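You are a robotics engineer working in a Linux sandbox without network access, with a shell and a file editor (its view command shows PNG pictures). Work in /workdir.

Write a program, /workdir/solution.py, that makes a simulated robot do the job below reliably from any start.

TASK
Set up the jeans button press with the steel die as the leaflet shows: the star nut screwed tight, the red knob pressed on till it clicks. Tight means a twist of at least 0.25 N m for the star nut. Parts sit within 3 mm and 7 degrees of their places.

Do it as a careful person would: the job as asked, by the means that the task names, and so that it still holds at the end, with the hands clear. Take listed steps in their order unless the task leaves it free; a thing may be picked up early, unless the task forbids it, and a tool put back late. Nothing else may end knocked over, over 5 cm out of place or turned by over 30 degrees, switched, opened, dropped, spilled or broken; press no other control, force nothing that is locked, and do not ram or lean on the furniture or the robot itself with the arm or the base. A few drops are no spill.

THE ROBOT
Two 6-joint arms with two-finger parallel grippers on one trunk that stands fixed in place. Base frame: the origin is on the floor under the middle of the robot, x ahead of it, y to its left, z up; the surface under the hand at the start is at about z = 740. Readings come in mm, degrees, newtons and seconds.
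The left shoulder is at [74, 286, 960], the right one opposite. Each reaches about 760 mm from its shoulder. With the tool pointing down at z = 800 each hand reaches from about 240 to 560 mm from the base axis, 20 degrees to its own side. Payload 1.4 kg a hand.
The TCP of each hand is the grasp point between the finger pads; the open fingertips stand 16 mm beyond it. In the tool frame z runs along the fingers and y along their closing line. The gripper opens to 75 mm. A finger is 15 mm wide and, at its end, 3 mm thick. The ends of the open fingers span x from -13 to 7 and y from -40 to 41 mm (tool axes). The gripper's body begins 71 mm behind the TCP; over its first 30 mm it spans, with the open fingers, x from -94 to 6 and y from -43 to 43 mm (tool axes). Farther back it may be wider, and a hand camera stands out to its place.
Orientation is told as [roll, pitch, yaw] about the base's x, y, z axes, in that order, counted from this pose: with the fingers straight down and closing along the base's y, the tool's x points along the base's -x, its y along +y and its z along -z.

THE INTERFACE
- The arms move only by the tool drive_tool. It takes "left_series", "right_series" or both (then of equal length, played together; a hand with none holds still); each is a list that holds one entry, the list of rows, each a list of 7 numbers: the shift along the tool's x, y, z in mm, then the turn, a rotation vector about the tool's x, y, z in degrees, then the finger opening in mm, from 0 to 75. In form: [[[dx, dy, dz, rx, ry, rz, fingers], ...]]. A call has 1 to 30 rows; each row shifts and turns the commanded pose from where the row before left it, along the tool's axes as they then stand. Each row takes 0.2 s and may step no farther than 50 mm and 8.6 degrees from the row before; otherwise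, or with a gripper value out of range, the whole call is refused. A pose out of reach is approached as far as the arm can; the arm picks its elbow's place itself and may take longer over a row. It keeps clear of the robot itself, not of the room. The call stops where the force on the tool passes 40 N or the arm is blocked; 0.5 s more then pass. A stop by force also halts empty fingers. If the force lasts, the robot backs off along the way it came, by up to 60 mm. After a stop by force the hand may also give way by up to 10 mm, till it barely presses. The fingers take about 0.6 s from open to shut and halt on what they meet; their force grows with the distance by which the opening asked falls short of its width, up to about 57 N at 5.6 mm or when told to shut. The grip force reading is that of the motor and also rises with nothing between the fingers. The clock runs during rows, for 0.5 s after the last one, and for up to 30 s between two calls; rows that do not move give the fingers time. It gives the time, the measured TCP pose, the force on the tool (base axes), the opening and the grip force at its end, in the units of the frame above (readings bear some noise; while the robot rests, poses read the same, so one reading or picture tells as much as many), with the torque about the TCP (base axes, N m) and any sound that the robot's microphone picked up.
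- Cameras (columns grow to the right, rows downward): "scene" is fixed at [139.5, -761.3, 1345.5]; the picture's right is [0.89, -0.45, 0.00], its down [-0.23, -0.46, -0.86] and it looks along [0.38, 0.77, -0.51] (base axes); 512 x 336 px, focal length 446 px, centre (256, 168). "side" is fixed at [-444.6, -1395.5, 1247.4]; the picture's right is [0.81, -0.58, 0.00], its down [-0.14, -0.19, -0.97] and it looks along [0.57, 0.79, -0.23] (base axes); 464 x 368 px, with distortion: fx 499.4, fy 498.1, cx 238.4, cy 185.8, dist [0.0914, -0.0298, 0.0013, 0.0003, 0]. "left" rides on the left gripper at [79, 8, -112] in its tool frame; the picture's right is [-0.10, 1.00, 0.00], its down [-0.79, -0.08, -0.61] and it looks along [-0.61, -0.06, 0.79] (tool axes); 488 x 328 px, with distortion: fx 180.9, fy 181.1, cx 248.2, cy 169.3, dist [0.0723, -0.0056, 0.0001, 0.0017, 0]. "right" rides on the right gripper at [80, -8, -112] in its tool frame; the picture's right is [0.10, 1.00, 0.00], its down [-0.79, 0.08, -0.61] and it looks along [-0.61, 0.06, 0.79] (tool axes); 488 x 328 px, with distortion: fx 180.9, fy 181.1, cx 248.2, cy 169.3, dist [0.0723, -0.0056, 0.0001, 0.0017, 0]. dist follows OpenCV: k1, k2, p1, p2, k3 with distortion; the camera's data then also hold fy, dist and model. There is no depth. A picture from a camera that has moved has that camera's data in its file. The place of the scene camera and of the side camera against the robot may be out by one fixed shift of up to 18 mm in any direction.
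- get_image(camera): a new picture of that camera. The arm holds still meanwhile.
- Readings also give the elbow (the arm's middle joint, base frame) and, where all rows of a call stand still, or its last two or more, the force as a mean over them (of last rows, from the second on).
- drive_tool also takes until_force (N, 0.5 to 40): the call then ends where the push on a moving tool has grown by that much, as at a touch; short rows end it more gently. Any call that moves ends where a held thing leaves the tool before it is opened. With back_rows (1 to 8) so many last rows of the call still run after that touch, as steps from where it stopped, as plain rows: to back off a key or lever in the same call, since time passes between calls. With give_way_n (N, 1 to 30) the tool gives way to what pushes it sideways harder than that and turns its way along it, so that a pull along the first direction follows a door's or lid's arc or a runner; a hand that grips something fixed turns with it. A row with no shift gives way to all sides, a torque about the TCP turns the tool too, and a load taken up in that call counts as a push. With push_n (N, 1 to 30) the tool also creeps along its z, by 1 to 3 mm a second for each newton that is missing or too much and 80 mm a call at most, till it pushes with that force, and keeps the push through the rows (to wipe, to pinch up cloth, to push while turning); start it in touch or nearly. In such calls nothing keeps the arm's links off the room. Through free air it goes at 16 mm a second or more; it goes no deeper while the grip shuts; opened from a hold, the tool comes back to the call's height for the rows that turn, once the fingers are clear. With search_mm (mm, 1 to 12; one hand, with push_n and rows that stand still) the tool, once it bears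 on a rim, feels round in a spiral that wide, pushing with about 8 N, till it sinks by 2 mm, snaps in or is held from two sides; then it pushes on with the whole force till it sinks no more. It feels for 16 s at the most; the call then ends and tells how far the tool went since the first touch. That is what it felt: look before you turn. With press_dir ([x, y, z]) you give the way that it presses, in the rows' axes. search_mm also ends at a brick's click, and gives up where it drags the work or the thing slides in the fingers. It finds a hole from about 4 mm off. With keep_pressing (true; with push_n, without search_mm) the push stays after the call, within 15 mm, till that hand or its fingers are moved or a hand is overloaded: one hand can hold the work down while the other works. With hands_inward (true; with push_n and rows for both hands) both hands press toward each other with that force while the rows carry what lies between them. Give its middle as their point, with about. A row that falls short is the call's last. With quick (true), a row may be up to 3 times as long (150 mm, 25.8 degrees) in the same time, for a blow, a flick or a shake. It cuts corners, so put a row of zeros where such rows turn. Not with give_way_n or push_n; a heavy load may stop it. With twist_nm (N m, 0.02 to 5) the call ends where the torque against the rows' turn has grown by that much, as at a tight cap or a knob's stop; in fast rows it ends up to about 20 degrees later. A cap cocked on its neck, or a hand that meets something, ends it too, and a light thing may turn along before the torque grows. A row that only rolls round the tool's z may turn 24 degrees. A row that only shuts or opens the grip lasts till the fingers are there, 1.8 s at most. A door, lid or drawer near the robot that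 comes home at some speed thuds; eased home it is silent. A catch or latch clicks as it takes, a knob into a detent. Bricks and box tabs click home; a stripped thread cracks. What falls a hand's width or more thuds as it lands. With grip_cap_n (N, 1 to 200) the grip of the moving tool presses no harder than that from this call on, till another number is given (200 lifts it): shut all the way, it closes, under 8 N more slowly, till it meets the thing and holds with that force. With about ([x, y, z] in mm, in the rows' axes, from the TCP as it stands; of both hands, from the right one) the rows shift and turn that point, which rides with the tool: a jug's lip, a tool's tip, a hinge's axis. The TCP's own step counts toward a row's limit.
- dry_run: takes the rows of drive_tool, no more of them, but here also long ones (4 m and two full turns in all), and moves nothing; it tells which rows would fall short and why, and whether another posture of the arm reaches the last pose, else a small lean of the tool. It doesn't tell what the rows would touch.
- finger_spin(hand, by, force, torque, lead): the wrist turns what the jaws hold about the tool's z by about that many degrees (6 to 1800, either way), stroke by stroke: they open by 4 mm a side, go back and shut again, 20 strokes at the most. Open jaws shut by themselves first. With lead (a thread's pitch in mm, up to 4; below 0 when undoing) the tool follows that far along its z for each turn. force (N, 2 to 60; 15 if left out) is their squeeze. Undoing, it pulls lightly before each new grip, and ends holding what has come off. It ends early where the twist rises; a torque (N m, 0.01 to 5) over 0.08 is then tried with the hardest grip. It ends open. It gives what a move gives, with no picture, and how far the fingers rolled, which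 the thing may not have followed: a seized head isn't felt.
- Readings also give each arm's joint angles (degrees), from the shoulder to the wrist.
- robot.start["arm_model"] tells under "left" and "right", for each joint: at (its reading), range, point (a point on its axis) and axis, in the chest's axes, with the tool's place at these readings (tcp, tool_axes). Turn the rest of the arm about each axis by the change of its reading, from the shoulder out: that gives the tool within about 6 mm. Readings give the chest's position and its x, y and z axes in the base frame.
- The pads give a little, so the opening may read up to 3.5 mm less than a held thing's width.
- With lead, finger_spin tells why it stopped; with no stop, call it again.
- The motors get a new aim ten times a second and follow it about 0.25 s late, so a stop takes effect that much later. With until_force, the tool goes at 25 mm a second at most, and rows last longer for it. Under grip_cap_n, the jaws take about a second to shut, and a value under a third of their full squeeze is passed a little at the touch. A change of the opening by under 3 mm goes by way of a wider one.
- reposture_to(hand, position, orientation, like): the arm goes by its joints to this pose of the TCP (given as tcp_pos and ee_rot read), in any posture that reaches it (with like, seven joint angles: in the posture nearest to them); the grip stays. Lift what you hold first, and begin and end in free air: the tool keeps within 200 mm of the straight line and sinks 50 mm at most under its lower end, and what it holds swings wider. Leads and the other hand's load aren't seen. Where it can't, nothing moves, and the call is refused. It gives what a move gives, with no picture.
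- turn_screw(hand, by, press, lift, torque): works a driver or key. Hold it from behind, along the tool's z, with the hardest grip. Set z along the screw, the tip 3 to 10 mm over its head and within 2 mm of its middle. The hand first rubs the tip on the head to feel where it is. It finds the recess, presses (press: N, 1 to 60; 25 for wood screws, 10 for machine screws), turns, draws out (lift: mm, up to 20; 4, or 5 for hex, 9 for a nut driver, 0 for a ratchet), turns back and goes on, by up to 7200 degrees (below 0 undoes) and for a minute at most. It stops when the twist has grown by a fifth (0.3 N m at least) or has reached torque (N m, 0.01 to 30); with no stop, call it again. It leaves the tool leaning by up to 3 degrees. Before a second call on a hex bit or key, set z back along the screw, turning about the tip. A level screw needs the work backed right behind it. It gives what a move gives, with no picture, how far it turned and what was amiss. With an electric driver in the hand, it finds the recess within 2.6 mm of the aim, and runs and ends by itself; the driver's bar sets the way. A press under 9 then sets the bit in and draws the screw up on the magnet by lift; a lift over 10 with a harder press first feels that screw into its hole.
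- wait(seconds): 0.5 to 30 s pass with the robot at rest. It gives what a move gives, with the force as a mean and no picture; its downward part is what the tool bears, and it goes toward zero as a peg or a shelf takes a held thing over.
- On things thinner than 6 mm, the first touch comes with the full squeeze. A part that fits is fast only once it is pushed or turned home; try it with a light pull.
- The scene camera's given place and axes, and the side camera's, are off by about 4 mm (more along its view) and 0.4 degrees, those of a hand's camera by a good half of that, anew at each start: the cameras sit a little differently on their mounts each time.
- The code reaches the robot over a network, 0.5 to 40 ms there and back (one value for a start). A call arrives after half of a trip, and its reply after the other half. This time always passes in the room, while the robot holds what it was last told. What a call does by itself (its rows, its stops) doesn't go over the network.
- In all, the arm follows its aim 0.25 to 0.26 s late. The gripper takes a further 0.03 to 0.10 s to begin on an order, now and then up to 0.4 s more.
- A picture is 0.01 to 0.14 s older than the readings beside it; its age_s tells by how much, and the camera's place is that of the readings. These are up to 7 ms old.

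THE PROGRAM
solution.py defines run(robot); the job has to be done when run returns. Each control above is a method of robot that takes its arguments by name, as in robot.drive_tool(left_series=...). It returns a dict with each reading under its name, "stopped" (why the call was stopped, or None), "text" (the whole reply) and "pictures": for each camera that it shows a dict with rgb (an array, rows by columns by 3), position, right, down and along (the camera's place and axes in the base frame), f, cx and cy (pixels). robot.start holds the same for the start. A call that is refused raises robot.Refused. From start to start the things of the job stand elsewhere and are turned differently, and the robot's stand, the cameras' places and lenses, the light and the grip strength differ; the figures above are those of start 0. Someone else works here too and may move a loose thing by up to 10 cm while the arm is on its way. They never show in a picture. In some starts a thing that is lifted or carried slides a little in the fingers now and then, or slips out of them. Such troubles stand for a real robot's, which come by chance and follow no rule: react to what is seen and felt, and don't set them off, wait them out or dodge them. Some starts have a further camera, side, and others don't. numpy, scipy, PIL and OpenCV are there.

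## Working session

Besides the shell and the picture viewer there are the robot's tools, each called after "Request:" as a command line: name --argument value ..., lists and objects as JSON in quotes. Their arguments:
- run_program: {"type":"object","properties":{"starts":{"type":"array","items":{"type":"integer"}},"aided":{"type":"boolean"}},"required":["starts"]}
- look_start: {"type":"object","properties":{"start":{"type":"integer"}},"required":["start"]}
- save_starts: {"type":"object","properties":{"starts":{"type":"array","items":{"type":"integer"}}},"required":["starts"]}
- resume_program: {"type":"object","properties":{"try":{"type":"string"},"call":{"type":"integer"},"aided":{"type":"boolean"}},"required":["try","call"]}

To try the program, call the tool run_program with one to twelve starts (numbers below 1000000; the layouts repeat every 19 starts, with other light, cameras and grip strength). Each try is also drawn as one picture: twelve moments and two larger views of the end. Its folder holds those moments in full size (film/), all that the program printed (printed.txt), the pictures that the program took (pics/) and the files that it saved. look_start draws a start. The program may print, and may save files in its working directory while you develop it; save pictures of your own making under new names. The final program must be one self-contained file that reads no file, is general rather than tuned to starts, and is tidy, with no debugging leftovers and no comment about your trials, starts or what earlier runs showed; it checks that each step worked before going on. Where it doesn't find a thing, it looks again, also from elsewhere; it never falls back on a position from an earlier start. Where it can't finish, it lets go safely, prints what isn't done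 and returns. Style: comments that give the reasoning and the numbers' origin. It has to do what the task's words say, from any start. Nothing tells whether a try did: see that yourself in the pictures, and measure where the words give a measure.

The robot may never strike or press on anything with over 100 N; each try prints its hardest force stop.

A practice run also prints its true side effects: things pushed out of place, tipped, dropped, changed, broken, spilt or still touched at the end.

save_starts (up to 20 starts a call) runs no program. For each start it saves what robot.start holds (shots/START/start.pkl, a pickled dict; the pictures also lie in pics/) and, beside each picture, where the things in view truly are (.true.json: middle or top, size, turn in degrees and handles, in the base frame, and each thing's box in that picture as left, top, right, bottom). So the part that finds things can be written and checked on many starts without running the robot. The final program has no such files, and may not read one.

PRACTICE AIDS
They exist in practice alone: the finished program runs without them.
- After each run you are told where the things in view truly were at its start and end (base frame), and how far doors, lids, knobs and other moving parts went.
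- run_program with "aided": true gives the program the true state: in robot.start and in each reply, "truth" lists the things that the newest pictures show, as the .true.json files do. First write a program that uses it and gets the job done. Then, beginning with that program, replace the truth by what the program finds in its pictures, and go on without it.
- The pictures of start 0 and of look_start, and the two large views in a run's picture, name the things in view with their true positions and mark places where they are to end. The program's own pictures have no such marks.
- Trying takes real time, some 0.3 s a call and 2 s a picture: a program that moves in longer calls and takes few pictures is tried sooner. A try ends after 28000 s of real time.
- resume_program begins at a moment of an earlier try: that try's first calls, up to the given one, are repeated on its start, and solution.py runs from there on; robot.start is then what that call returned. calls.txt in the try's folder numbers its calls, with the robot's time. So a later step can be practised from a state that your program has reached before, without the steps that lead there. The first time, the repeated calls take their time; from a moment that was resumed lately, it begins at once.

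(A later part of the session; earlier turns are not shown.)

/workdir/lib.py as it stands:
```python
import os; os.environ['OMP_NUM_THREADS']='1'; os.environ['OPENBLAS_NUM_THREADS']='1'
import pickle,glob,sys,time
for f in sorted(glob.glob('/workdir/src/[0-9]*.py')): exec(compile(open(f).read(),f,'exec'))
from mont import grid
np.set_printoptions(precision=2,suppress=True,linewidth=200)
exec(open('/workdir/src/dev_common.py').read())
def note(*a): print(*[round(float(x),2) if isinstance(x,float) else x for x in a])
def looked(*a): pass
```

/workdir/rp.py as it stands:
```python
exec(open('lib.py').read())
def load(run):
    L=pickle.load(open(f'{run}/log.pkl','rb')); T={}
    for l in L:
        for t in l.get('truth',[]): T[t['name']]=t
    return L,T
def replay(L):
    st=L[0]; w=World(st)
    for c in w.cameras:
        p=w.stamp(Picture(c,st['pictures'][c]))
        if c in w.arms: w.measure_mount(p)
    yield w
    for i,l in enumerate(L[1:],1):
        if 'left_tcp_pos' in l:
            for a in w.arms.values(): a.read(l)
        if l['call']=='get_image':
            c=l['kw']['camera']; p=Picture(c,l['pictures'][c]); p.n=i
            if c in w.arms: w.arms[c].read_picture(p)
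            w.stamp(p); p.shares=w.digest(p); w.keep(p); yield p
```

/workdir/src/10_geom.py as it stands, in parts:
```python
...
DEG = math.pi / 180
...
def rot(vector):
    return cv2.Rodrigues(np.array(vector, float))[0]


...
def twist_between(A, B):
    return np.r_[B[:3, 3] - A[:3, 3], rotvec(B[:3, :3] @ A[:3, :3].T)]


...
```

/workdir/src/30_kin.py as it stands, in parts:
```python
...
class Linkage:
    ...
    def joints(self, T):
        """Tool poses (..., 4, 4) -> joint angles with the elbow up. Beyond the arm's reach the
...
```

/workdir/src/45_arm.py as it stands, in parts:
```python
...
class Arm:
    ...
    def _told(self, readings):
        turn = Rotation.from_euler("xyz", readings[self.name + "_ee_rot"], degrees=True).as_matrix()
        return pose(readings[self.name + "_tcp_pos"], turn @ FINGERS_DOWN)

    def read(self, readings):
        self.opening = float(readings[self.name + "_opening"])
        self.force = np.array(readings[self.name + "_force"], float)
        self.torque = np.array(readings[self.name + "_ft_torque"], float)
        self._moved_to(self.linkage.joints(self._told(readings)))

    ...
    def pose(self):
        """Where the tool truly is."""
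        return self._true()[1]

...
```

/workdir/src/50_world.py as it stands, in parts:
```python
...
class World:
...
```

```bash
cd /workdir && cat src/45_arm.py src/30_kin.py; cat lg.py
```

```text
# ----------------------------------------------------------------------------------------------
# One arm: its readings, its errors and its body.
# ----------------------------------------------------------------------------------------------
# The joints act as springs (N m per radian), from the force readings while pressing on the table.
JOINT_STIFFNESS = np.array([80.0, 80.0, 80.0, 10.0, 10.0, 10.0])
# True against read joint angles, from a bundle adjustment of hand-camera pictures: mean and spread
# of the offsets (degrees), flex (degrees per N m of weight) and play to either side (degrees).
OFFSET_MEAN = np.array([0.0, 0.0, 0.15, -0.2, 0.0, 0.0])
OFFSET_SPREAD = np.array([0.4, 0.6, 0.6, 3.0, 2.0, 3.5])
FLEX = np.array([0.0, 0.07, 0.0, 0.35, 0.27, 0.0])
PLAY = np.array([0.1, 0.0, 0.0, 0.16, 0.12, 0.0])

# One finger, triangulated from its camera at several openings: (x, y outward from the pad, z) in
# the tool's axes. It is a wedge with a straight edge on the camera's side and a web behind.
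FINGER_SECTIONS = np.array([[[6.5, 0, 15], [6.5, 2.4, 15], [-3.5, 2, 15], [-3.5, 0, 15]],
                            [[6.5, 1, -13], [6.5, 7.6, -13], [-29, 6, -13], [-29, 1, -13]],
                            [[6.5, 3, -56], [6.5, 25, -56], [-70, 25, -56], [-70, 3, -56]]])
# The finger's edges that its own camera sees against the table, and how many points to try on each.
FINGER_EDGES = [([6.34, 2.9, 13], [6.27, 7.57, -13], 10), ([6.27, 7.57, -13], [6.41, 23.13, -50.5], 16),
                ([-49.4, 2.16, -35], [-8.1, -0.5, 10], 16), ([7, 0.8, 12.6], [7, 1.6, 12.6], 2)]
FINGER_PLANES = [ConvexHull(FINGER_SECTIONS[i:i + 2].reshape(-1, 3)).equations for i in (0, 1)]
PALM = Shape(DARK).box(102, 100, -100, -56, -43.5).lathe([(33, -200), (33, -100)], -44).done()
SHELF = Shape(DARK).box(260, 830, 790, 865, 25).done()      # the arms stand on it
TIP_SPHERES = 24        # the first rows of Arm.hand_spheres lie on the last 20 mm of the fingers


class Arm:
    def __init__(self, belief, name, start):
        self.belief, self.name = belief, name
        self.side = 1 if name == "left" else -1
        self.linkage = Linkage(start["arm_model"][name], np.array(start["chest position"], float), self.side)
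        self.offsets, self.footing, self.passing = belief.add(6), belief.add(6), belief.add(6)
        self.held, self.width = None, 0.0       # the part in the fingers, and how wide it is there
        self.swivel_play = 0.0
        self.q = self.linkage.joints(self._told(start))
        self.read(start)
        # Where the joints should be, what they were told (ahead of that under load), and the fingers.
        self.aim, self.told, self.jaws = self.q, self.q, 75.0
        belief.reset(self.offsets, np.diag(OFFSET_SPREAD ** 2), OFFSET_MEAN)
        belief.reset(self.footing, spread([4, 4, 4], [0.3, 0.6, 0.4]), [0, -1, -2, 0, -0.85 * DEG, 0])
        belief.reset(self.passing, self.PASSING)
        # The fingertips are only millimetres off although the wrist is degrees off: at the start's
        # posture the offsets turn the hand about its TCP.
        self.pivot = self.linkage.jacobian(self.q, self._told(start)[:3, 3])[:3] * DEG
        # The mount is the one the robot tells, give or take 1.3 mm, and 3.5 mm along its view.
        told = inverse(self._told(start)) @ Picture(name, start["pictures"][name]).told
        self.mount = pose([79.5, 7.8 * self.side, -112.0], told[:3, :3])
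        self.told_shift = self._told(start)[:3, :3] @ (told - self.mount)[:3, 3]
        axes = both(self.mount[:3, :3])
        self.camera = Frame(belief, self.mount, axes @ spread([1.3, 1.3, 3.5], 0.2) @ axes.T, self)

    PASSING = spread(0.6, 0.13)     # what the error model leaves unexplained at a posture

    def _told(self, readings):
        turn = Rotation.from_euler("xyz", readings[self.name + "_ee_rot"], degrees=True).as_matrix()
        return pose(readings[self.name + "_tcp_pos"], turn @ FINGERS_DOWN)

    def read(self, readings):
        self.opening = float(readings[self.name + "_opening"])
        self.force = np.array(readings[self.name + "_force"], float)
        self.torque = np.array(readings[self.name + "_ft_torque"], float)
        self._moved_to(self.linkage.joints(self._told(readings)))

    def read_picture(self, picture):
        """The camera's told place is a finer reading of the joints than the TCP's."""
        self._moved_to(self.linkage.joints(shifted(picture.told, -self.told_shift) @ inverse(self.mount)))

    def _moved_to(self, q):
        step, self.q = q - self.q, q
        # No weight loads the swivel, so its play trails behind each move.
        self.swivel_play = float(np.clip(self.swivel_play - step[0], -PLAY[0], PLAY[0]))
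        self.belief.fade(self.passing, math.exp(-math.sqrt(norm(step) / 25)), self.PASSING)

    def _joint_errors(self, q):
        T, points, axes = self.linkage.forward(q)
        # Rough masses (kg) of the upper arm, forearm, wrist and hand, and the joints that bear them.
        centres = [(points[..., i, :] + points[..., i + 1, :]) / 2 for i in (1, 2, 3)]
        centres.append(T[..., :3, 3] + T[..., :3, :3] @ np.array([-44, 0, -110.0]))
        load = sum(9.81e-3 * mass * dots(cross(centre[..., None, :] - points, -EZ), axes) * (np.arange(6) <= last)
                   for centre, mass, last in zip(centres, (1.2, 0.85, 0.46, 1.0), (1, 2, 3, 5)))
        return self.belief.x[self.offsets] + FLEX * load + PLAY * np.tanh(load / 0.1)

    def _footing(self):
        x = self.belief.x
        R = rot(x[self.footing][3:])
        return pose(self.linkage.foot - R @ self.linkage.foot + x[self.footing][:3] - self.pivot @ x[self.offsets], R)

    def _true(self):
        q = self.q + self._joint_errors(self.q)
        q[0] += self.swivel_play
        return q, twisted(self._footing() @ self.linkage.forward(q)[0], self.belief.x[self.passing])

    @property
    def pose(self):
        """Where the tool truly is."""
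        return self._true()[1]

    def locate(self):
        q, T = self._true()
        J = np.zeros((6, len(self.belief.x)))
        J[:, self.offsets] = self.linkage.jacobian(q, apply(inverse(self._footing()), T[:3, 3])) * DEG
        J[:3, self.offsets] -= self.pivot
        J[:, self.footing] = carried(T[:3, 3] - self.linkage.foot)
        J[:, self.passing] = np.eye(6)
        return T, J

    def joints_for(self, T):
        """The joint readings at which the tool truly has the poses T (..., 4, 4)."""
        q = self.linkage.joints(inverse(self._footing()) @ T)
        return q - self._joint_errors(q)

    def pose_at(self, q):
        return self._footing() @ self.linkage.forward(q + self._joint_errors(q))[0]

    def give(self, q, lifts):
        """How far (degrees) the joints give at q when the hand lifts with (point in the tool's
        axes, newtons) pairs."""
        T, points, axes = self.linkage.forward(q)
        give = np.zeros_like(q)
        for point, force in lifts:
            lever = (T[..., :3, :3] @ point + T[..., :3, 3])[..., None, :] - points
            give += cross(axes, lever)[..., 2] / 1000 * force / JOINT_STIFFNESS / DEG
        return give

    def hand_spheres(self, opening):
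        """(x, y, z, radius) rows that cover the hand, in the tool's axes."""
        tip, knee, root = FINGER_SECTIONS
        sections = [tip + share * (knee - tip) for share in (0, 0.33, 0.67)]
        sections += [knee + share * (root - knee) for share in (0, 0.25, 0.5, 0.75, 1)]
        finger = [[*p, 1] for section in sections for p in section]
        finger += [[*(section[1] + section[2]) / 2, 1] for section in sections[3:]]
        finger += [[x, 17, -63, 8] for x in (0, -22, -44, -66, -88)] + [[-88, 0, -63, 8]]
        rows = [[x, s * (y + opening / 2), z, r] for x, y, z, r in finger for s in (1, -1)]
        rows += [[x, y, -80, 21] for x in (-13, -44, -76) for y in (-27, 0, 27)]
        rows += [[-80, 0, -108, 20], [-44, 0, -115, 36], [-44, 0, -145, 36], [-44, 0, -175, 38]]
        rows += [[x, 6 * self.side, -122, 8] for x in (5, 25, 45, 62)] + [[86.5, 8 * self.side, -121, 17]]
        return np.array(rows, float)

    def link_spheres(self, q):
        """Centres (..., 10, 3) and radii that cover the arm behind the hand."""
        _, p, axes = self.linkage.forward(q + self.belief.x[self.offsets])
        shoulder, elbow, knuckle, wrist = (p[..., i, :] for i in (1, 2, 3, 4))
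        centres = [wrist + 50 * self.side * axes[..., 4, :]]
        centres += [knuckle + share * (elbow - knuckle) for share in (0, 0.2, 0.4, 0.6, 0.8, 1)]
        centres += [elbow + share * (shoulder - elbow) for share in (0.3, 0.6, 0.9)]
        return apply(self._footing(), np.stack(centres, -2)), np.array([42, 48, 42, 45, 52, 60, 60, 45, 45, 55.0])

    def spheres(self, q, opening=None):
        """Centres and radii for the hand and the arm at the joint readings q (..., 6)."""
        T, hand = self.pose_at(q), self.hand_spheres(self.opening if opening is None else opening)
        links, radii = self.link_spheres(q)
        centres = hand[:, :3] @ np.swapaxes(T[..., :3, :3], -1, -2) + T[..., None, :3, 3]
        return np.concatenate([centres, links], -2), np.r_[hand[:, 3], radii]


class Screen:
    """An arm as it stood when a picture was taken, for what it hides there."""

    def __init__(self, arm, own_camera):
        self.into_tool, self.opening = inverse(arm.pose), arm.opening
        self.centres, self.radii = arm.link_spheres(arm.q)
        self.margin = 0.6 if own_camera else 1.5

    def hides(self, points, eye):
        sight = eye - points
        share = (dots(self.centres - points[:, None], sight[:, None]) / dots(sight, sight)[:, None]).clip(0, 1)
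        miss = np.linalg.norm(points[:, None] + share[..., None] * sight[:, None] - self.centres, axis=2)
        points, eye = apply(self.into_tool, points), apply(self.into_tool, eye)
        hidden = (miss < self.radii).any(1) | PALM.hides(points, eye, self.margin)
        for side in (1, -1):
            start, end = (p * [1, side, 1] - EY * self.opening / 2 for p in (points, eye))
            for planes in FINGER_PLANES:
                outside = start @ planes[:, :3].T + planes[:, 3] - self.margin
                rate = (end - start) @ planes[:, :3].T
                t = -outside / np.where(np.abs(rate) < 1e-9, 1e-9, rate)
                hidden |= np.where(rate < 0, t, 0).max(1).clip(0) < np.where(rate >= 0, t, 1).min(1).clip(None, 1)
        return hidden


# ----------------------------------------------------------------------------------------------
# Kinematics of one arm: a swivel, three pitch joints, a sideways wrist joint and a roll.
# ----------------------------------------------------------------------------------------------
MOVING_JOINTS = [0, 1, 3, 4, 5, 6]      # the third of the seven readings is a stand-in


class Linkage:
    def __init__(self, model, chest_position, side):
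        self.side = side
        at = np.array(model["at"], float)[MOVING_JOINTS] * DEG
        points = np.array(model["point"], float)[MOVING_JOINTS] + chest_position
        axes = unit(np.array(model["axis"], float)[MOVING_JOINTS])
        self.limits = np.array(model["range"], float)[MOVING_JOINTS]
        self.foot = np.r_[points[0, :2], points[1, 2]]
        self.shoulder = norm(points[1] - self.foot)
        upper, fore = points[2] - points[1], points[3] - points[2]
        self.lengths = np.array([norm(upper), norm(fore)])
        self.straight = at[2] - math.acos(unit(upper) @ unit(fore))      # elbow reading, arm stretched
        # Within 12 degrees of straight the elbow gains under 3 mm of reach and no longer follows its rows.
        self.limits[2, 0] = self.straight / DEG + 12
        wrist = points[4] + axes[4] * ((points[5] - points[4]) @ axes[4])
        self.drop = norm(wrist - points[3])
        self.hand = np.array(model["tool_axes"]) @ (np.array(model["tcp"]) + chest_position - wrist)

    def forward(self, q):
        """Joint angles (..., 6; degrees) -> the tool's pose, and a point and the axis of each joint."""
        a, s = np.moveaxis(np.asarray(q) * DEG, -1, 0)[..., None], self.side
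        out = np.cos(a[0]) * EX - s * np.sin(a[0]) * EY
        pitch = cross(EZ, out)
        upper, fore, link = (np.sin(t) * out + np.cos(t) * EZ
                             for t in (a[1], a[1] + a[2] - self.straight, a[1] + a[2] + a[3]))
        shoulder = self.foot + self.shoulder * out
        elbow = shoulder + self.lengths[0] * upper
        knuckle = elbow + self.lengths[1] * fore
        wrist = knuckle + self.drop * link
        x = cross(pitch, link)
        z = np.sin(a[4]) * link - s * np.cos(a[4]) * pitch
        turned = np.cos(a[5]) * x - s * np.sin(a[5]) * cross(z, x)
        R = np.stack([turned, cross(z, turned), z], -1)
        points = np.stack([self.foot + 0 * out, shoulder, elbow, knuckle, wrist, wrist], -2)
        axes = np.stack([-s * EZ + 0 * out, pitch, pitch, pitch, -s * x, -s * z], -2)
        return poses(wrist + R @ self.hand, R), points, axes

    def joints(self, T):
        """Tool poses (..., 4, 4) -> joint angles with the elbow up. Beyond the arm's reach the
        elbow angle goes on falling, so that `slack` turns negative."""
        R, s = T[..., :3, :3], self.side
        wrist = T[..., :3, 3] - R @ self.hand - self.foot
        out = unit(wrist * [1, 1, 0])
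        pitch = cross(EZ, out)
        z = R[..., 2]
        total = np.arctan2(dots(z, out), z[..., 2]) % (2 * math.pi)
        r = dots(wrist, out) - self.shoulder - self.drop * np.sin(total)
        h = wrist[..., 2] - self.drop * np.cos(total)
        upper, fore = self.lengths
        cosine = (r * r + h * h - upper ** 2 - fore ** 2) / (2 * upper * fore)
        bend = np.arccos(np.clip(cosine, -1, 1))
        lift = np.arctan2(r, h) - np.arctan2(fore * np.sin(bend), upper + fore * np.cos(bend))
        x = np.cos(total)[..., None] * out - np.sin(total)[..., None] * EZ
        return np.stack([-s * np.arctan2(out[..., 1], out[..., 0]), lift,
                         bend + self.straight - np.maximum(cosine - 1, 0), total - lift - bend - self.straight,
                         np.arccos(np.clip(-s * dots(z, pitch), -1, 1)),
                         -s * np.arctan2(dots(R[..., 0], cross(z, x)), dots(R[..., 0], x))], -1) / DEG

    def slack(self, q):
        """Degrees left to the nearest joint limit."""
        return np.minimum(q - self.limits[:, 0], self.limits[:, 1] - q).min(-1)

    def bounded(self, q, margin=0.0):
        return np.clip(q, self.limits[:, 0] + margin, self.limits[:, 1] - margin)

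    def jacobian(self, q, point):
        """The twist at `point` for one radian at each joint."""
        _, points, axes = self.forward(q)
        return np.c_[cross(axes, point - points), axes].T


import pickle,sys,glob,numpy as np
L=pickle.load(open(sorted(glob.glob(f'runs/{sys.argv[1]}'))[0]+'/log.pkl','rb'))
for i in range(int(sys.argv[2]),min(len(L),int(sys.argv[3])+1)):
    l=L[i]
    if l['call']!='drive_tool': continue
    h=[k for k in l['kw'] if k.endswith('series')][0][:-7]; rows=np.array(l['kw'][h+'_series'][0])
    print(i,h[0],len(rows),rows[:,:6].sum(0).round(0),l[h+'_tcp_pos'],l[h+'_ee_rot'],'F',l[h+'_force'],l[h+'_opening'])
```

```bash
cd /workdir && grep TEXT runs/016_start10/notes.txt | cut -c1-200 | head -30
```

```text
[391]   TEXT stopped in row 3 (left hand): the torque grew by the amount asked (reset)
[393]   TEXT stopped in row 2 (left hand): the torque grew by the amount asked (reset)
[395]   TEXT stopped in row 2 (left hand): the torque grew by the amount asked (reset)
[397]   TEXT stopped in row 2 (left hand): the torque grew by the amount asked (reset)
[399]   TEXT stopped in row 2 (left hand): the torque grew by the amount asked (reset)
[401]   TEXT stopped in row 2 (left hand): the torque grew by the amount asked (reset)
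[403]   TEXT stopped in row 2 (left hand): the torque grew by the amount asked (reset)
[405]   TEXT stopped in row 2 (left hand): the torque grew by the amount asked (reset)
[407]   TEXT stopped in row 2 (left hand): the torque grew by the amount asked (reset)
[409]   TEXT stopped in row 2 (left hand): the torque grew by the amount asked (reset)
[411]   TEXT stopped in row 2 (left hand): the torque grew by the amount asked (reset)
[413]   TEXT stopped in row 2 (left hand): the torque grew by the amount asked (reset)
[415]   TEXT stopped in row 2 (left hand): the torque grew by the amount asked (reset)
[466]   TEXT the left tool went since the first touch: [0.4, 0.1, -0.9]
[473]   TEXT the left tool went since the first touch: [0.6, 0.5, 1.0]
```

```bash
cd /workdir && cat > sync.py <<'EOF'
exec(open('rp.py').read())
def sync(run):
    L,T=load(run); w=World(L[0]); cmd={n:a._told(L[0]) for n,a in w.arms.items()}
    for i,l in enumerate(L):
        if l['call']!='drive_tool': continue
        h=[k for k in l['kw'] if k.endswith('series')][0][:-7]; a=w.arms[h]; rows=np.array(l['kw'][h+'_series'][0])
        for r in rows: cmd[h]=cmd[h]@pose(r[:3],rot(r[3:6]*DEG))
        M=a._told(l); reset=l['stopped'] or 'out of reach' in l['text'] or 'push_n' in l['kw']
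        yield i,h,l,rows,a.linkage.joints(M),a.linkage.joints(cmd[h])-a.linkage.joints(M),twist_between(M,cmd[h])*[1,1,1,57.3,57.3,57.3],reset
        if reset: cmd[h]=M
if __name__=='__main__':
  for i,h,l,rows,q,dq,tw,reset in sync(sys.argv[1]):
    if int(sys.argv[2])<=i<=int(sys.argv[3]) and h[0] in sys.argv[4]: print(i,h[0],len(rows),'dq',dq.round(1),'tw',tw.round(1),'Tz',l[h+'_ft_torque'][2],l[h+'_opening'],'RESET' if reset else '')
EOF
python3 sync.py runs/016_start10 384 512 l
```

```text
384 l 2 dq [-0.1  0.6 -1.1  1.1  0.1 -0.4] tw [ 0.6  1.5 -0.9  0.2  0.3 -0.2] Tz -0.03 37.7 
385 l 1 dq [-0.2  0.5 -0.7  0.3  0.1 -0.3] tw [ 1.8  1.2 -1.   0.1 -0.1 -0. ] Tz 0.05 59.8 
386 l 20 dq [-0.2  0.3  0.  -0.4  0.2 -0.1] tw [ 1.5  1.4 -2.3  0.1 -0.1  0.1] Tz -0.05 59.8 
388 l 1 dq [-0.2  0.3 -0.5  0.2  0.2  0.1] tw [ 1.5  1.4 -0.5  0.1 -0.1  0.2] Tz -0.08 41.3 
389 l 5 dq [-0.3  1.1  0.4  0.2 -1.5 -0.9] tw [ -4.7   1.8 -12.8   0.1   2.5  -0.8] Tz -0.03 40.5 
390 l 4 dq [-0.6  1.1  0.4  0.1 -1.8 -1. ] tw [ -3.4   3.4 -13.1  -0.    2.5  -0.8] Tz 0.23 38.1 
391 l 4 dq [-1.  -0.2  3.  -3.1 -3.2 -5.4] tw [ -3.6   5.6 -13.7   0.5   2.6  -4.5] Tz -0.16 37.8 RESET
392 l 4 dq [-0.2  0.4  1.6 -0.2 -2.  -2.4] tw [ -8.8   2.9 -13.6   0.8   3.1  -2.4] Tz 0.26 38.4 
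393 l 3 dq [-0.5  0.   2.3 -1.  -3.1 -4.5] tw [ -9.3   4.  -14.3   1.    3.6  -4.3] Tz -0.09 37.8 RESET
394 l 4 dq [-0.2  0.4  1.4  0.1 -2.  -2.4] tw [ -9.2   3.3 -13.3   1.    3.2  -2.5] Tz 0.35 37.8 
395 l 3 dq [-0.5 -0.   2.4 -1.  -3.1 -4.2] tw [ -9.8   4.1 -14.5   1.    3.5  -4.2] Tz -0.13 37.8 RESET
396 l 4 dq [-0.3  0.4  1.4  0.3 -2.1 -2.5] tw [ -9.7   3.7 -13.6   1.1   3.3  -2.6] Tz 0.39 37.8 
397 l 3 dq [-0.7 -0.   2.2 -0.6 -3.6 -4.7] tw [-10.    4.6 -14.2   1.2   3.8  -4.7] Tz -0.16 37.8 RESET
398 l 5 dq [-0.3  0.4  1.5  0.3 -2.2 -2.6] tw [-10.1   4.  -14.3   1.2   3.4  -2.8] Tz 0.43 37.7 
399 l 3 dq [-0.7  0.   2.3 -0.5 -3.7 -4.7] tw [-10.6   4.8 -15.    1.3   3.8  -4.8] Tz -0.16 37.7 RESET
400 l 5 dq [-0.4  0.4  1.6  0.2 -2.3 -2.7] tw [-10.2   4.4 -14.6   1.3   3.3  -2.8] Tz 0.42 37.7 
401 l 3 dq [-0.8 -0.   2.2 -0.2 -4.1 -4.9] tw [-11.2   5.3 -15.3   1.3   4.1  -5.1] Tz -0.18 37.7 RESET
402 l 5 dq [-0.3  0.3  1.7  0.1 -2.2 -2.7] tw [-10.3   4.6 -15.    1.4   3.2  -2.8] Tz 0.52 37.7 
403 l 3 dq [-0.8  0.   2.2 -0.3 -4.2 -5. ] tw [-11.    4.8 -15.6   1.5   4.   -5.3] Tz -0.04 38.1 RESET
404 l 5 dq [-0.4  0.5  1.3  1.  -2.4 -2.6] tw [-10.8   5.3 -15.6   1.5   3.7  -2.8] Tz 0.53 38.1 
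405 l 3 dq [-1.   0.1  2.3 -0.3 -4.4 -5. ] tw [-11.    6.3 -16.5   1.5   4.1  -5.2] Tz -0.23 38.1 RESET
406 l 5 dq [-0.4  0.4  1.6  0.5 -2.4 -2.5] tw [-11.1   4.8 -15.7   1.4   3.4  -2.8] Tz 0.55 38.1 
407 l 3 dq [-0.9 -0.1  2.5 -0.4 -4.6 -4.9] tw [-11.7   5.4 -16.5   1.4   4.   -5.4] Tz -0.2 38.1 RESET
408 l 5 dq [-0.4  0.3  1.8  0.4 -2.4 -2.5] tw [-11.3   5.6 -16.    1.5   3.4  -2.8] Tz 0.71 38.1 
409 l 3 dq [-1.1 -0.1  2.5 -0.3 -4.9 -5.1] tw [-11.8   6.1 -16.5   1.5   4.1  -5.6] Tz -0.16 38.1 RESET
410 l 5 dq [-0.5  0.4  1.7  0.5 -2.4 -2.5] tw [-11.1   5.7 -16.4   1.6   3.4  -2.8] Tz 0.56 38.1 
411 l 3 dq [-1.   0.1  2.   0.4 -4.7 -4.7] tw [-11.9   6.2 -17.3   1.7   4.3  -5.3] Tz -0.13 38.2 RESET
412 l 5 dq [-0.5  0.5  1.4  1.  -2.5 -2.4] tw [-11.3   5.3 -16.6   1.7   3.6  -2.8] Tz 0.63 38.2 
413 l 3 dq [-1.2  0.1  2.   0.5 -5.1 -5. ] tw [-11.9   6.6 -17.6   1.8   4.4  -5.6] Tz -0.08 38.1 RESET
414 l 5 dq [-0.5  0.3  2.1  0.1 -2.6 -2.5] tw [-11.6   5.6 -17.1   1.5   3.2  -2.9] Tz 0.58 38.1 
415 l 3 dq [-1.1  0.   2.3  0.1 -5.3 -5. ] tw [-12.3   5.9 -17.9   1.7   4.2  -5.8] Tz -0.02 38.1 RESET
416 l 5 dq [-0.5  0.4  1.8  0.6 -2.5 -2.4] tw [-11.5   6.  -17.2   1.6   3.4  -2.8] Tz 0.71 38.1 
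417 l 3 dq [-0.  -0.   0.3 -0.3 -0.3 -0.2] tw [-0.6 -0.1 -1.  -0.1  0.1 -0.3] Tz 0.2 38.1 
418 l 1 dq [-0.  -0.   0.4 -0.6  0.1 -0.2] tw [ 0.3  0.5 -0.4  0.  -0.3 -0. ] Tz 0.02 60.3 
419 l 4 dq [ 0.2 -0.6  0.3 -0.7  0.4 -0.2] tw [ 1.  -1.2  5.3 -0.1 -1.  -0. ] Tz 0.03 60.3 
420 l 8 dq [-0.1 -0.9  1.8 -2.  -0.3 -0.4] tw [ 1.3 -0.1  1.  -0.1 -1.1 -0.5] Tz -0.01 34.6 
422 l 2 dq [-0.1 -0.8  2.2 -2.1 -0.3 -0.3] tw [-0.6  0.7 -1.5 -0.1 -0.7 -0.3] Tz 0.02 34.6 
424 l 2 dq [ 0.1 -0.3  1.4 -1.6 -0.  -0.1] tw [-0.7 -0.6 -3.1  0.  -0.4 -0.2] Tz 0.05 34.6 
425 l 1 dq [-0.  -0.5  1.  -1.3  0.   0.1] tw [ 1.2  0.   0.7 -0.  -0.8  0.1] Tz -0.01 34.6 
426 l 1 dq [ 0.  -0.6  1.2 -1.5  0.1  0.2] tw [ 1.6 -0.1  1.7 -0.1 -1.   0.2] Tz 0.0 34.6 
428 l 1 dq [-0.2 -0.6  0.7 -0.9 -0.   0. ] tw [ 1.6  1.5  3.4 -0.  -0.8  0.2] Tz -0.08 34.6 
429 l 1 dq [-0.1 -0.7  0.6 -0.7 -0.  -0.1] tw [ 1.9  1.2  4.6 -0.  -0.8  0. ] Tz 0.02 34.6 
430 l 1 dq [-0.1 -0.8  0.6 -0.8 -0.1 -0.2] tw [ 2.4  0.7  5.3  0.  -1.  -0.1] Tz 0.05 34.6 
431 l 1 dq [-0.1 -0.8  0.9 -1.2 -0.  -0.1] tw [ 2.3  1.1  4.6  0.  -1.1 -0. ] Tz -0.01 17.2 
432 l 5 dq [-0.2 -1.7  1.8 -1.7 -0.1 -0.2] tw [ 2.2  2.   8.9 -0.1 -1.6  0. ] Tz 0.0 17.2 
433 l 14 dq [ 0.4 -0.9  0.8 -1.3  0.3 -0.3] tw [ 1.  -2.6  4.3 -0.3 -1.4 -0.5] Tz -0.08 17.2 
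437 l 1 dq [ 0.4 -0.5  1.3 -1.8  0.6 -0.2] tw [ 0.4 -1.3 -0.7  0.1 -1.2 -0.3] Tz 0.0 17.2 
438 l 1 dq [ 0.4 -0.1  0.9 -1.4  0.6 -0.1] tw [ 0.1 -1.3 -2.6  0.2 -0.8 -0.2] Tz -0.04 17.2 
441 l 1 dq [ 0.3 -0.1  1.1 -1.5  0.7  0.1] tw [-0.3 -0.8 -3.   0.2 -0.7  0.1] Tz 0.0 17.2 
442 l 1 dq [ 0.3  0.   1.1 -1.7  0.7  0.1] tw [ 0.  -0.5 -3.8  0.2 -0.7  0.2] Tz 0.0 17.2 
443 l 1 dq [ 0.3  0.   1.2 -1.7  0.7  0.2] tw [ 0.2 -0.2 -4.1  0.2 -0.7  0.2] Tz 0.0 17.2 
444 l 1 dq [ 0.2 -0.   1.3 -1.8  0.7  0.2] tw [-0.1  0.2 -4.2  0.2 -0.7  0.3] Tz -0.03 17.2 
445 l 4 dq [0.2 0.9 1.4 1.1 0.3 0.1] tw [-13.4   6.1 -15.9   1.8   3.   -0. ] Tz 0.04 17.2 
446 l 2 dq [ 0.  -0.1  0.7 -1.1  0.  -0. ] tw [ 0.5 -0.5 -1.3 -0.2 -0.5 -0.1] Tz -0.02 17.2 
447 l 1 dq [ 0.1 -0.1  1.1 -1.6  0.3  0. ] tw [ 0.1 -0.4 -3.1 -0.  -0.7  0. ] Tz 0.04 17.2 
448 l 1 dq [ 0.1 -0.1  1.9 -2.6  0.3  0. ] tw [-0.1  0.4 -5.7 -0.2 -0.9  0.1] Tz -0.01 17.2 
449 l 4 dq [-0.1  0.9  1.5  1.   0.1 -0. ] tw [-12.5   7.8 -15.9   1.7   2.9   0.1] Tz -0.03 16.9 
450 l 3 dq [ 0.1  0.   0.3 -0.7  0.1  0. ] tw [ 0.4 -0.9 -1.  -0.1 -0.3 -0.1] Tz -0.04 16.9 
451 l 2 dq [ 0.2 -1.   0.5 -0.9  0.1  0. ] tw [ 1.5 -2.4  6.3 -0.6 -1.3 -0.2] Tz 0.0 16.9 
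454 l 1 dq [ 0.2 -0.8  1.3 -1.6  0.3 -0.1] tw [ 0.1 -0.5  1.4 -0.2 -1.1 -0.1] Tz -0.02 16.9 
455 l 1 dq [ 0.2 -0.6  1.2 -1.4  0.3 -0.2] tw [-0.  -0.4  0.1 -0.1 -0.9 -0.2] Tz -0.07 16.9 
458 l 1 dq [ 0.3  0.2  0.6 -1.2  0.7 -0.1] tw [ 0.6 -0.7 -3.2  0.4 -0.6 -0. ] Tz 0.03 16.9 
459 l 1 dq [ 0.3 -0.1  0.6 -1.4  0.9 -0. ] tw [ 2.  -1.  -0.8  0.2 -1.1  0.1] Tz -0.03 16.9 
460 l 1 dq [ 0.4 -0.4  0.9 -1.8  1.   0. ] tw [ 2.1 -1.1  0.4  0.2 -1.5  0.2] Tz -0.01 16.9 
461 l 1 dq [ 0.3 -0.2  0.9 -1.2  0.7  0.1] tw [-0.3  0.1 -2.   0.3 -0.7  0.2] Tz -0.03 16.9 
462 l 1 dq [ 0.3 -0.1  1.4 -1.3  0.8  0.1] tw [-2.4  1.1 -4.8  0.5 -0.3  0.2] Tz -0.05 16.9 
463 l 1 dq [ 0.2  0.1  1.4 -0.8  0.7  0.2] tw [-3.9  2.4 -6.9  0.7  0.3  0.3] Tz -0.05 16.9 
464 l 1 dq [ 0.1  0.3  1.5 -0.7  0.5  0. ] tw [-5.6  3.6 -9.7  0.9  0.8  0.1] Tz -0.03 16.9 
465 l 3 dq [ 0.1  1.   1.2  1.6  0.2 -0.1] tw [-13.5   7.4 -16.7   2.    3.3  -0. ] Tz 0.0 16.9 
466 l 3 dq [ 0.3  4.5 -6.9 12.   1.   0.6] tw [-13.3   6.9 -14.9   5.1   8.2   0.7] Tz -0.06 16.9 RESET
467 l 1 dq [-0.1 -0.1  0.1 -0.3 -0.1 -0.3] tw [ 1.  -0.   0.9 -0.1 -0.3 -0.2] Tz -0.05 16.9 
468 l 1 dq [-0.1  0.1 -0.1  0.5  0.  -0.4] tw [-1.   1.9 -1.5  0.5  0.4 -0.2] Tz -0.02 16.9 
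469 l 1 dq [-0.1  0.5 -0.4  1.5  0.1 -0.5] tw [-3.3  3.5 -4.2  1.1  1.2 -0.2] Tz -0.05 16.9 
470 l 1 dq [-0.1  0.5  0.3  1.2  0.2 -0.5] tw [-5.5  5.3 -7.1  1.3  1.5 -0.2] Tz -0.03 16.9 
471 l 1 dq [-0.3  0.8  0.2  1.9  0.3 -0.5] tw [ -7.2   7.8 -10.1   1.8   2.3   0. ] Tz -0.08 16.9 
472 l 2 dq [-0.1  1.3  0.8  2.1  0.  -0.1] tw [-13.3   8.  -17.1   2.1   3.7  -0. ] Tz -0.05 16.9 
473 l 3 dq [ 0.8 -2.1  8.1 -6.5  1.  -0.9] tw [-16.2   5.7 -18.7   0.9  -1.1  -1.2] Tz 0.08 16.9 RESET
474 l 1 dq [ 0.  -0.2  0.2 -0.3  0.   0.3] tw [ 0.2 -0.6  0.9 -0.2 -0.2  0.3] Tz 0.0 16.9 
475 l 2 dq [ 0.1 -1.1 -1.   0.3 -0.   0.3] tw [ 5.  -3.4 13.7 -1.  -1.5  0.2] Tz 0.09 16.9 
478 l 1 dq [ 0.2 -2.8 -0.2 -0.4  0.4  0.4] tw [ 5.5 -4.1 23.4 -1.5 -3.1  0.3] Tz 0.05 16.9 
479 l 1 dq [ 0.1 -3.8 -0.1 -1.8 -0.2  0.3] tw [10.3 -7.5 32.1 -3.  -4.8  0.1] Tz -0.05 16.9 
480 l 1 dq [ 0.1 -4.4 -0.4 -3.3 -0.9  0.4] tw [ 16.4 -13.   41.1  -4.7  -6.6  -0.2] Tz 0.02 16.9 
481 l 4 dq [ 0.1 -0.3 -0.1 -0.2 -0.1  0.4] tw [ 0.8 -1.9  3.1 -0.5 -0.4  0.2] Tz 0.03 16.9 
482 l 15 dq [ 1.2 -0.5 -4.9 -1.7 -4.4  3.5] tw [ 35.5 -27.3  31.2  -5.7  -7.3  -0. ] Tz 0.0 16.9 
483 l 2 dq [ 1.1 -0.2 -4.7 -2.1 -4.5  3.5] tw [ 35.2 -27.2  27.9  -5.8  -7.2  -0.1] Tz 0.0 16.9 
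484 l 2 dq [ 1.1  0.  -4.4 -2.5 -4.5  3.5] tw [ 34.6 -27.1  25.1  -5.7  -7.1  -0.1] Tz -0.01 16.9 
485 l 2 dq [ 1.1  0.3 -4.3 -2.8 -4.5  3.5] tw [ 34.5 -27.3  22.1  -5.7  -7.   -0.1] Tz -0.01 16.9 
486 l 2 dq [ 1.1  0.6 -4.2 -3.1 -4.4  3.6] tw [ 34.2 -27.4  19.3  -5.8  -6.9   0. ] Tz -0.01 16.9 
487 l 2 dq [ 1.2  0.9 -4.2 -3.1 -4.4  3.6] tw [ 33.8 -27.5  16.6  -5.8  -6.7   0. ] Tz -0.01 16.9 
488 l 2 dq [ 1.2  1.3 -4.3 -3.2 -4.5  3.5] tw [ 33.6 -27.7  13.5  -5.7  -6.5  -0.1] Tz -0.01 16.9 
489 l 2 dq [ 1.2  1.7 -4.4 -3.3 -4.5  3.6] tw [ 33.2 -27.8  10.7  -5.7  -6.3  -0.1] Tz -0.02 16.9 
490 l 2 dq [ 1.2  2.  -4.4 -3.5 -4.4  3.7] tw [ 32.9 -27.7   8.   -5.8  -6.2   0.1] Tz 0.01 16.9 
491 l 2 dq [ 1.2  2.2 -4.2 -3.8 -4.5  3.7] tw [ 32.4 -27.8   5.3  -5.8  -6.1   0. ] Tz -0.02 16.9 
492 l 2 dq [ 1.2  2.4 -3.9 -4.2 -4.5  3.7] tw [ 31.7 -27.9   2.5  -5.8  -6.    0. ] Tz -0.04 16.9 
493 l 2 dq [ 1.2  2.8 -4.  -4.3 -4.5  3.7] tw [ 31.3 -27.9  -0.4  -5.8  -5.8   0. ] Tz 0.02 16.9 
494 l 2 dq [ 1.2  3.2 -4.2 -4.3 -4.5  3.8] tw [ 31.1 -28.1  -3.   -5.8  -5.6   0. ] Tz 0.0 16.9 
495 l 4 dq [ 0.1  1.4 -2.9  2.6 -1.6  2.6] tw [ 2.4 -7.6 -1.1 -2.5  0.6  1.5] Tz -0.03 16.9 
496 l 1 dq [ 0.6  1.3 -4.6  2.3 -2.9  3.3] tw [ 14.1 -16.4   7.3  -4.   -1.6   1.1] Tz -0.03 34.3 
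497 l 4 dq [ 1.  -1.4 -5.3 -0.4 -4.3  3.2] tw [ 37.5 -24.   36.   -5.2  -7.7   0.4] Tz 0.01 33.8 
499 l 5 dq [ 0.2 -2.7 -0.  -4.  -5.9  4.5] tw [ 24.6 -18.   28.   -6.   -8.4   0.1] Tz -0.04 75.0 
501 l 8 dq [ 0.3 -2.9 -3.6 -2.1 -4.3  1.2] tw [ 27.1 -20.3  37.9  -5.8  -8.    0.4] Tz -0.03 75.0 
503 l 16 dq [ 0.3 -3.  -0.1 -5.7 -6.1  3.2] tw [ 26.2 -20.   38.8  -6.1  -8.   -0.1] Tz 0.0 75.0 
506 l 23 dq [ 0.4 -2.5 -1.2 -3.  -6.7  0.5] tw [ 25.9 -20.1  28.2  -5.8  -7.5   0.5] Tz -0.03 75.0 
508 l 15 dq [ 0.6 -3.2 -1.8 -3.1 -5.9  2.1] tw [ 29.3 -23.   36.2  -5.9  -8.5  -0.3] Tz 0.02 33.2 
510 l 2 dq [ 1.1 -1.  -4.9 -1.3 -5.8  2.9] tw [ 36.8 -26.9  31.5  -6.   -7.8   0. ] Tz -0.01 33.2 
511 l 5 dq [ 0.5  1.1 -4.   2.1 -2.2  1.4] tw [ 11.3 -11.1   7.   -2.4  -1.2   0.4] Tz 0.11 33.5 
512 l 4 dq [ 0.9 -1.4 -4.8 -0.7 -5.3  1.8] tw [ 35.6 -21.8  28.1  -5.   -7.6  -0.1] Tz 0.05 33.6 
```

```bash
cd /workdir && cat > t24.py <<'EOF'
import pickle,sys,numpy as np
L=pickle.load(open(sys.argv[1]+'/log.pkl','rb'))
for i in range(int(sys.argv[2]),int(sys.argv[3])+1):
    l=L[i]
    if l['call']!='drive_tool': continue
    h=[k for k in l['kw'] if k.endswith('series')][0][:-7]
    t=[t for t in l.get('truth',[]) if sys.argv[4] in t['name']]
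    print(i,h[0],l[h+'_tcp_pos'],'F',l[h+'_force'],l[h+'_opening'],t and (t[0]['centre'],t[0]['tilt'],t[0]['foot_top_z']))
if len(sys.argv)>5: print(L[int(sys.argv[5])]['text'][:900].split('truth')[0])
EOF
python3 t24.py runs/016_start10 441 483 spring 481
```

```text
441 l [462.9, 80.2, 870.3] F [0.2, -0.1, 0.8] 17.2 ([466.0, 79.0, 855.0], 1, [841.0, 869.0])
442 l [462.5, 80.2, 868.1] F [0.6, 0.6, 0.6] 17.2 ([465.0, 79.0, 852.0], 1, [838.0, 867.0])
443 l [462.5, 80.0, 865.4] F [0.5, -0.7, 0.4] 17.2 ([465.0, 79.0, 850.0], 1, [836.0, 864.0])
444 l [462.9, 79.8, 862.5] F [0.2, -0.1, 1.6] 17.2 ([466.0, 79.0, 847.0], 1, [833.0, 861.0])
445 l [463.0, 80.9, 862.2] F [0.2, 0.2, 1.9] 17.2 ([465.0, 79.0, 847.0], 1, [833.0, 861.0])
446 l [463.2, 81.0, 864.4] F [0.4, -0.5, 0.3] 17.2 ([465.0, 79.0, 848.0], 2, [834.0, 863.0])
447 l [463.9, 81.4, 863.1] F [2.6, -1.8, 3.1] 17.2 ([465.0, 79.0, 847.0], 1, [833.0, 861.0])
448 l [463.9, 80.8, 862.7] F [0.1, 0.7, 3.7] 17.2 ([466.0, 79.0, 847.0], 1, [833.0, 861.0])
449 l [463.3, 80.1, 862.6] F [-0.2, 0.0, 1.2] 16.9 ([466.0, 79.0, 847.0], 2, [833.0, 861.0])
450 l [463.6, 80.6, 864.5] F [-2.0, 1.0, -0.4] 16.9 ([466.0, 79.0, 849.0], 2, [834.0, 863.0])
451 l [462.5, 82.3, 871.5] F [-0.6, 0.2, -0.9] 16.9 ([464.0, 81.0, 855.0], 3, [841.0, 870.0])
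454 l [464.7, 79.8, 883.4] F [4.0, -2.0, 0.2] 16.9 ([467.0, 78.0, 867.0], 0, [853.0, 881.0])
455 l [462.7, 80.4, 879.4] F [7.5, -2.2, 0.3] 16.9 ([465.0, 80.0, 863.0], 0, [849.0, 877.0])
458 l [462.3, 80.7, 874.0] F [0.0, 0.0, 0.8] 16.9 ([465.0, 80.0, 859.0], 0, [844.0, 873.0])
459 l [461.6, 81.1, 868.2] F [-1.2, 1.7, -0.3] 16.9 ([464.0, 80.0, 853.0], 1, [838.0, 867.0])
460 l [462.6, 80.6, 868.8] F [-2.3, 1.1, -0.1] 16.9 ([465.0, 80.0, 853.0], 1, [839.0, 867.0])
461 l [465.3, 79.3, 868.2] F [3.0, -0.3, 0.3] 16.9 ([468.0, 78.0, 852.0], 0, [838.0, 866.0])
462 l [465.1, 79.1, 868.0] F [3.5, -1.9, 1.8] 16.9 ([468.0, 78.0, 852.0], 0, [838.0, 866.0])
463 l [464.6, 78.8, 867.1] F [1.1, -0.9, 3.8] 16.9 ([468.0, 78.0, 852.0], 1, [838.0, 866.0])
464 l [464.5, 78.9, 866.9] F [-1.7, 0.8, 2.0] 16.9 ([468.0, 78.0, 852.0], 1, [838.0, 866.0])
465 l [464.2, 79.0, 866.7] F [-0.1, 0.1, 3.1] 16.9 ([468.0, 78.0, 852.0], 1, [838.0, 866.0])
466 l [464.0, 79.5, 864.9] F [0.8, -0.2, 10.1] 16.9 ([469.0, 77.0, 852.0], 7, [837.0, 867.0])
467 l [463.8, 79.1, 865.0] F [-1.6, 1.0, 8.3] 16.9 ([469.0, 77.0, 852.0], 7, [837.0, 867.0])
468 l [464.1, 79.5, 864.7] F [-3.0, 1.7, 8.2] 16.9 ([470.0, 77.0, 852.0], 5, [837.0, 867.0])
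469 l [464.9, 80.1, 864.5] F [-1.8, 0.9, 10.8] 16.9 ([470.0, 77.0, 852.0], 4, [837.0, 867.0])
470 l [465.2, 80.0, 864.5] F [-0.5, 0.6, 11.3] 16.9 ([470.0, 77.0, 852.0], 3, [837.0, 866.0])
471 l [464.9, 79.0, 864.5] F [-0.7, -0.2, 12.2] 16.9 ([470.0, 77.0, 852.0], 3, [837.0, 866.0])
472 l [463.9, 78.8, 864.3] F [0.9, 0.2, 13.7] 16.9 ([470.0, 77.0, 852.0], 3, [837.0, 866.0])
473 l [466.8, 81.1, 865.9] F [0.0, -0.3, 11.7] 16.9 ([469.0, 78.0, 852.0], 3, [838.0, 867.0])
474 l [467.2, 81.3, 865.9] F [-3.5, 0.4, 10.7] 16.9 ([469.0, 78.0, 852.0], 3, [838.0, 867.0])
475 l [462.5, 84.3, 866.0] F [-3.1, 1.5, -0.2] 16.9 ([464.0, 81.0, 851.0], 4, [837.0, 866.0])
478 l [461.7, 83.7, 866.9] F [4.2, -2.4, 5.6] 16.9 ([464.0, 81.0, 852.0], 2, [837.0, 866.0])
479 l [456.9, 84.7, 868.0] F [6.0, -3.1, 0.5] 16.9 ([460.0, 85.0, 852.0], 3, [837.0, 866.0])
480 l [455.7, 86.7, 868.1] F [2.1, -1.8, 0.4] 16.9 ([458.0, 86.0, 852.0], 3, [837.0, 867.0])
481 l [455.5, 88.3, 865.8] F [-2.1, 0.6, 10.5] 16.9 ([458.0, 86.0, 852.0], 3, [837.0, 867.0])
482 l [596.7, 318.4, 769.5] F [-10.0, -0.6, 3.9] 16.9 ([602.0, 316.0, 755.0], 8, [739.0, 771.0])
483 l [597.0, 318.3, 769.8] F [-1.6, 0.2, 4.9] 16.9 ([602.0, 316.0, 755.0], 8, [739.0, 771.0])
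time_s: 1044.4
left_tcp_pos: [455.5, 88.3, 865.8]
left_ee_rot: [2.3, -26.9, -35.4]
left_force: [-2.1, 0.6, 10.5]
left_ft_torque: [-0.1, 0.0, 0.03]
left_opening: 16.9
left_grip_force: 56.1
left_joint angles: [28.5, 28.0, 0.0, 97.4, 27.6, 89.2, -6.2]
left_elbow: [187.8, 231.5, 1196.5]
right_tcp_pos: [413.4, 4.5, 960.4]
right_ee_rot: [-4.8, -54.1, 62.9]
right_force: [0.1, -0.2, 0.2]
right_ft_torque: [-0.02, 0.0, 0.0]
right_opening: 74.7
right_grip_force: 0.0
right_joint angles: [36.3, 9.7, 0.0, 113.0, 4.8, 73.4, -15.9]
right_elbow: [111.6, -261.3, 1218.7]
left joints allow a turn about the tool's z of: [40.0, -130.0]
chest position: [-0.1, 0.0, 960.0]
chest axes: [[1.0, 0.0, 0.0002], [0.0, 1.0, 0.0], [-0.0002, 0.0, 1.0]]
```

```bash
cd /workdir && cat crop.py; ls runs/016_start10/ov | awk -F_ '$1>=435 && $1<=480' | tr '\n' ' '; python3 crop.py spring 45 016_start10:452,453,476,477
```

```text
import sys,glob,pickle
exec(open('lib.py').read())
# crop.py name half  run:call ...   -> raw and overlay crops round the true place of a thing
ims=[]; n=sys.argv[1]; h=int(sys.argv[2]); C={}
for a in sys.argv[3:]:
    r,cs=a.split(':'); L=pickle.load(open(f'runs/{r}/log.pkl','rb'))
    for c in map(int,cs.split(',')):
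        t=[t for l in L[:c+1] for t in l.get('truth',[]) if t['name']==TN[n]][-1]; cam=L[c]['kw']['camera']; p=Picture(cam,L[c]['pictures'][cam]); p.pose=p.told; u=p.pixels(np.array(t['centre']))
        A=cv2.resize(cv2.getRectSubPix(p.rgb[:,:,::-1].copy(),(2*h,2*h),tuple(map(float,u))),(240,240),interpolation=cv2.INTER_CUBIC)
        f=glob.glob(f'runs/{r}/ov/{c:03d}_{cam}.jpg') or glob.glob(f'runs/{r}/ov/{c+1:03d}_{cam}.jpg')
        B=cv2.resize(cv2.getRectSubPix(cv2.imread(f[0]),(4*h,4*h),tuple(map(float,2*u+.5))),(240,240),interpolation=cv2.INTER_CUBIC); cv2.putText(A,str(c),(3,14),0,.5,(0,255,255)); ims.append(np.vstack([A,B]))
cv2.imwrite('v/a.png',np.hstack(ims))
436_left.jpg 436_right.jpg 440_left.jpg 440_right.jpg 453_left.jpg 453_right.jpg 457_left.jpg 457_right.jpg 477_left.jpg 477_right.jpg 
```

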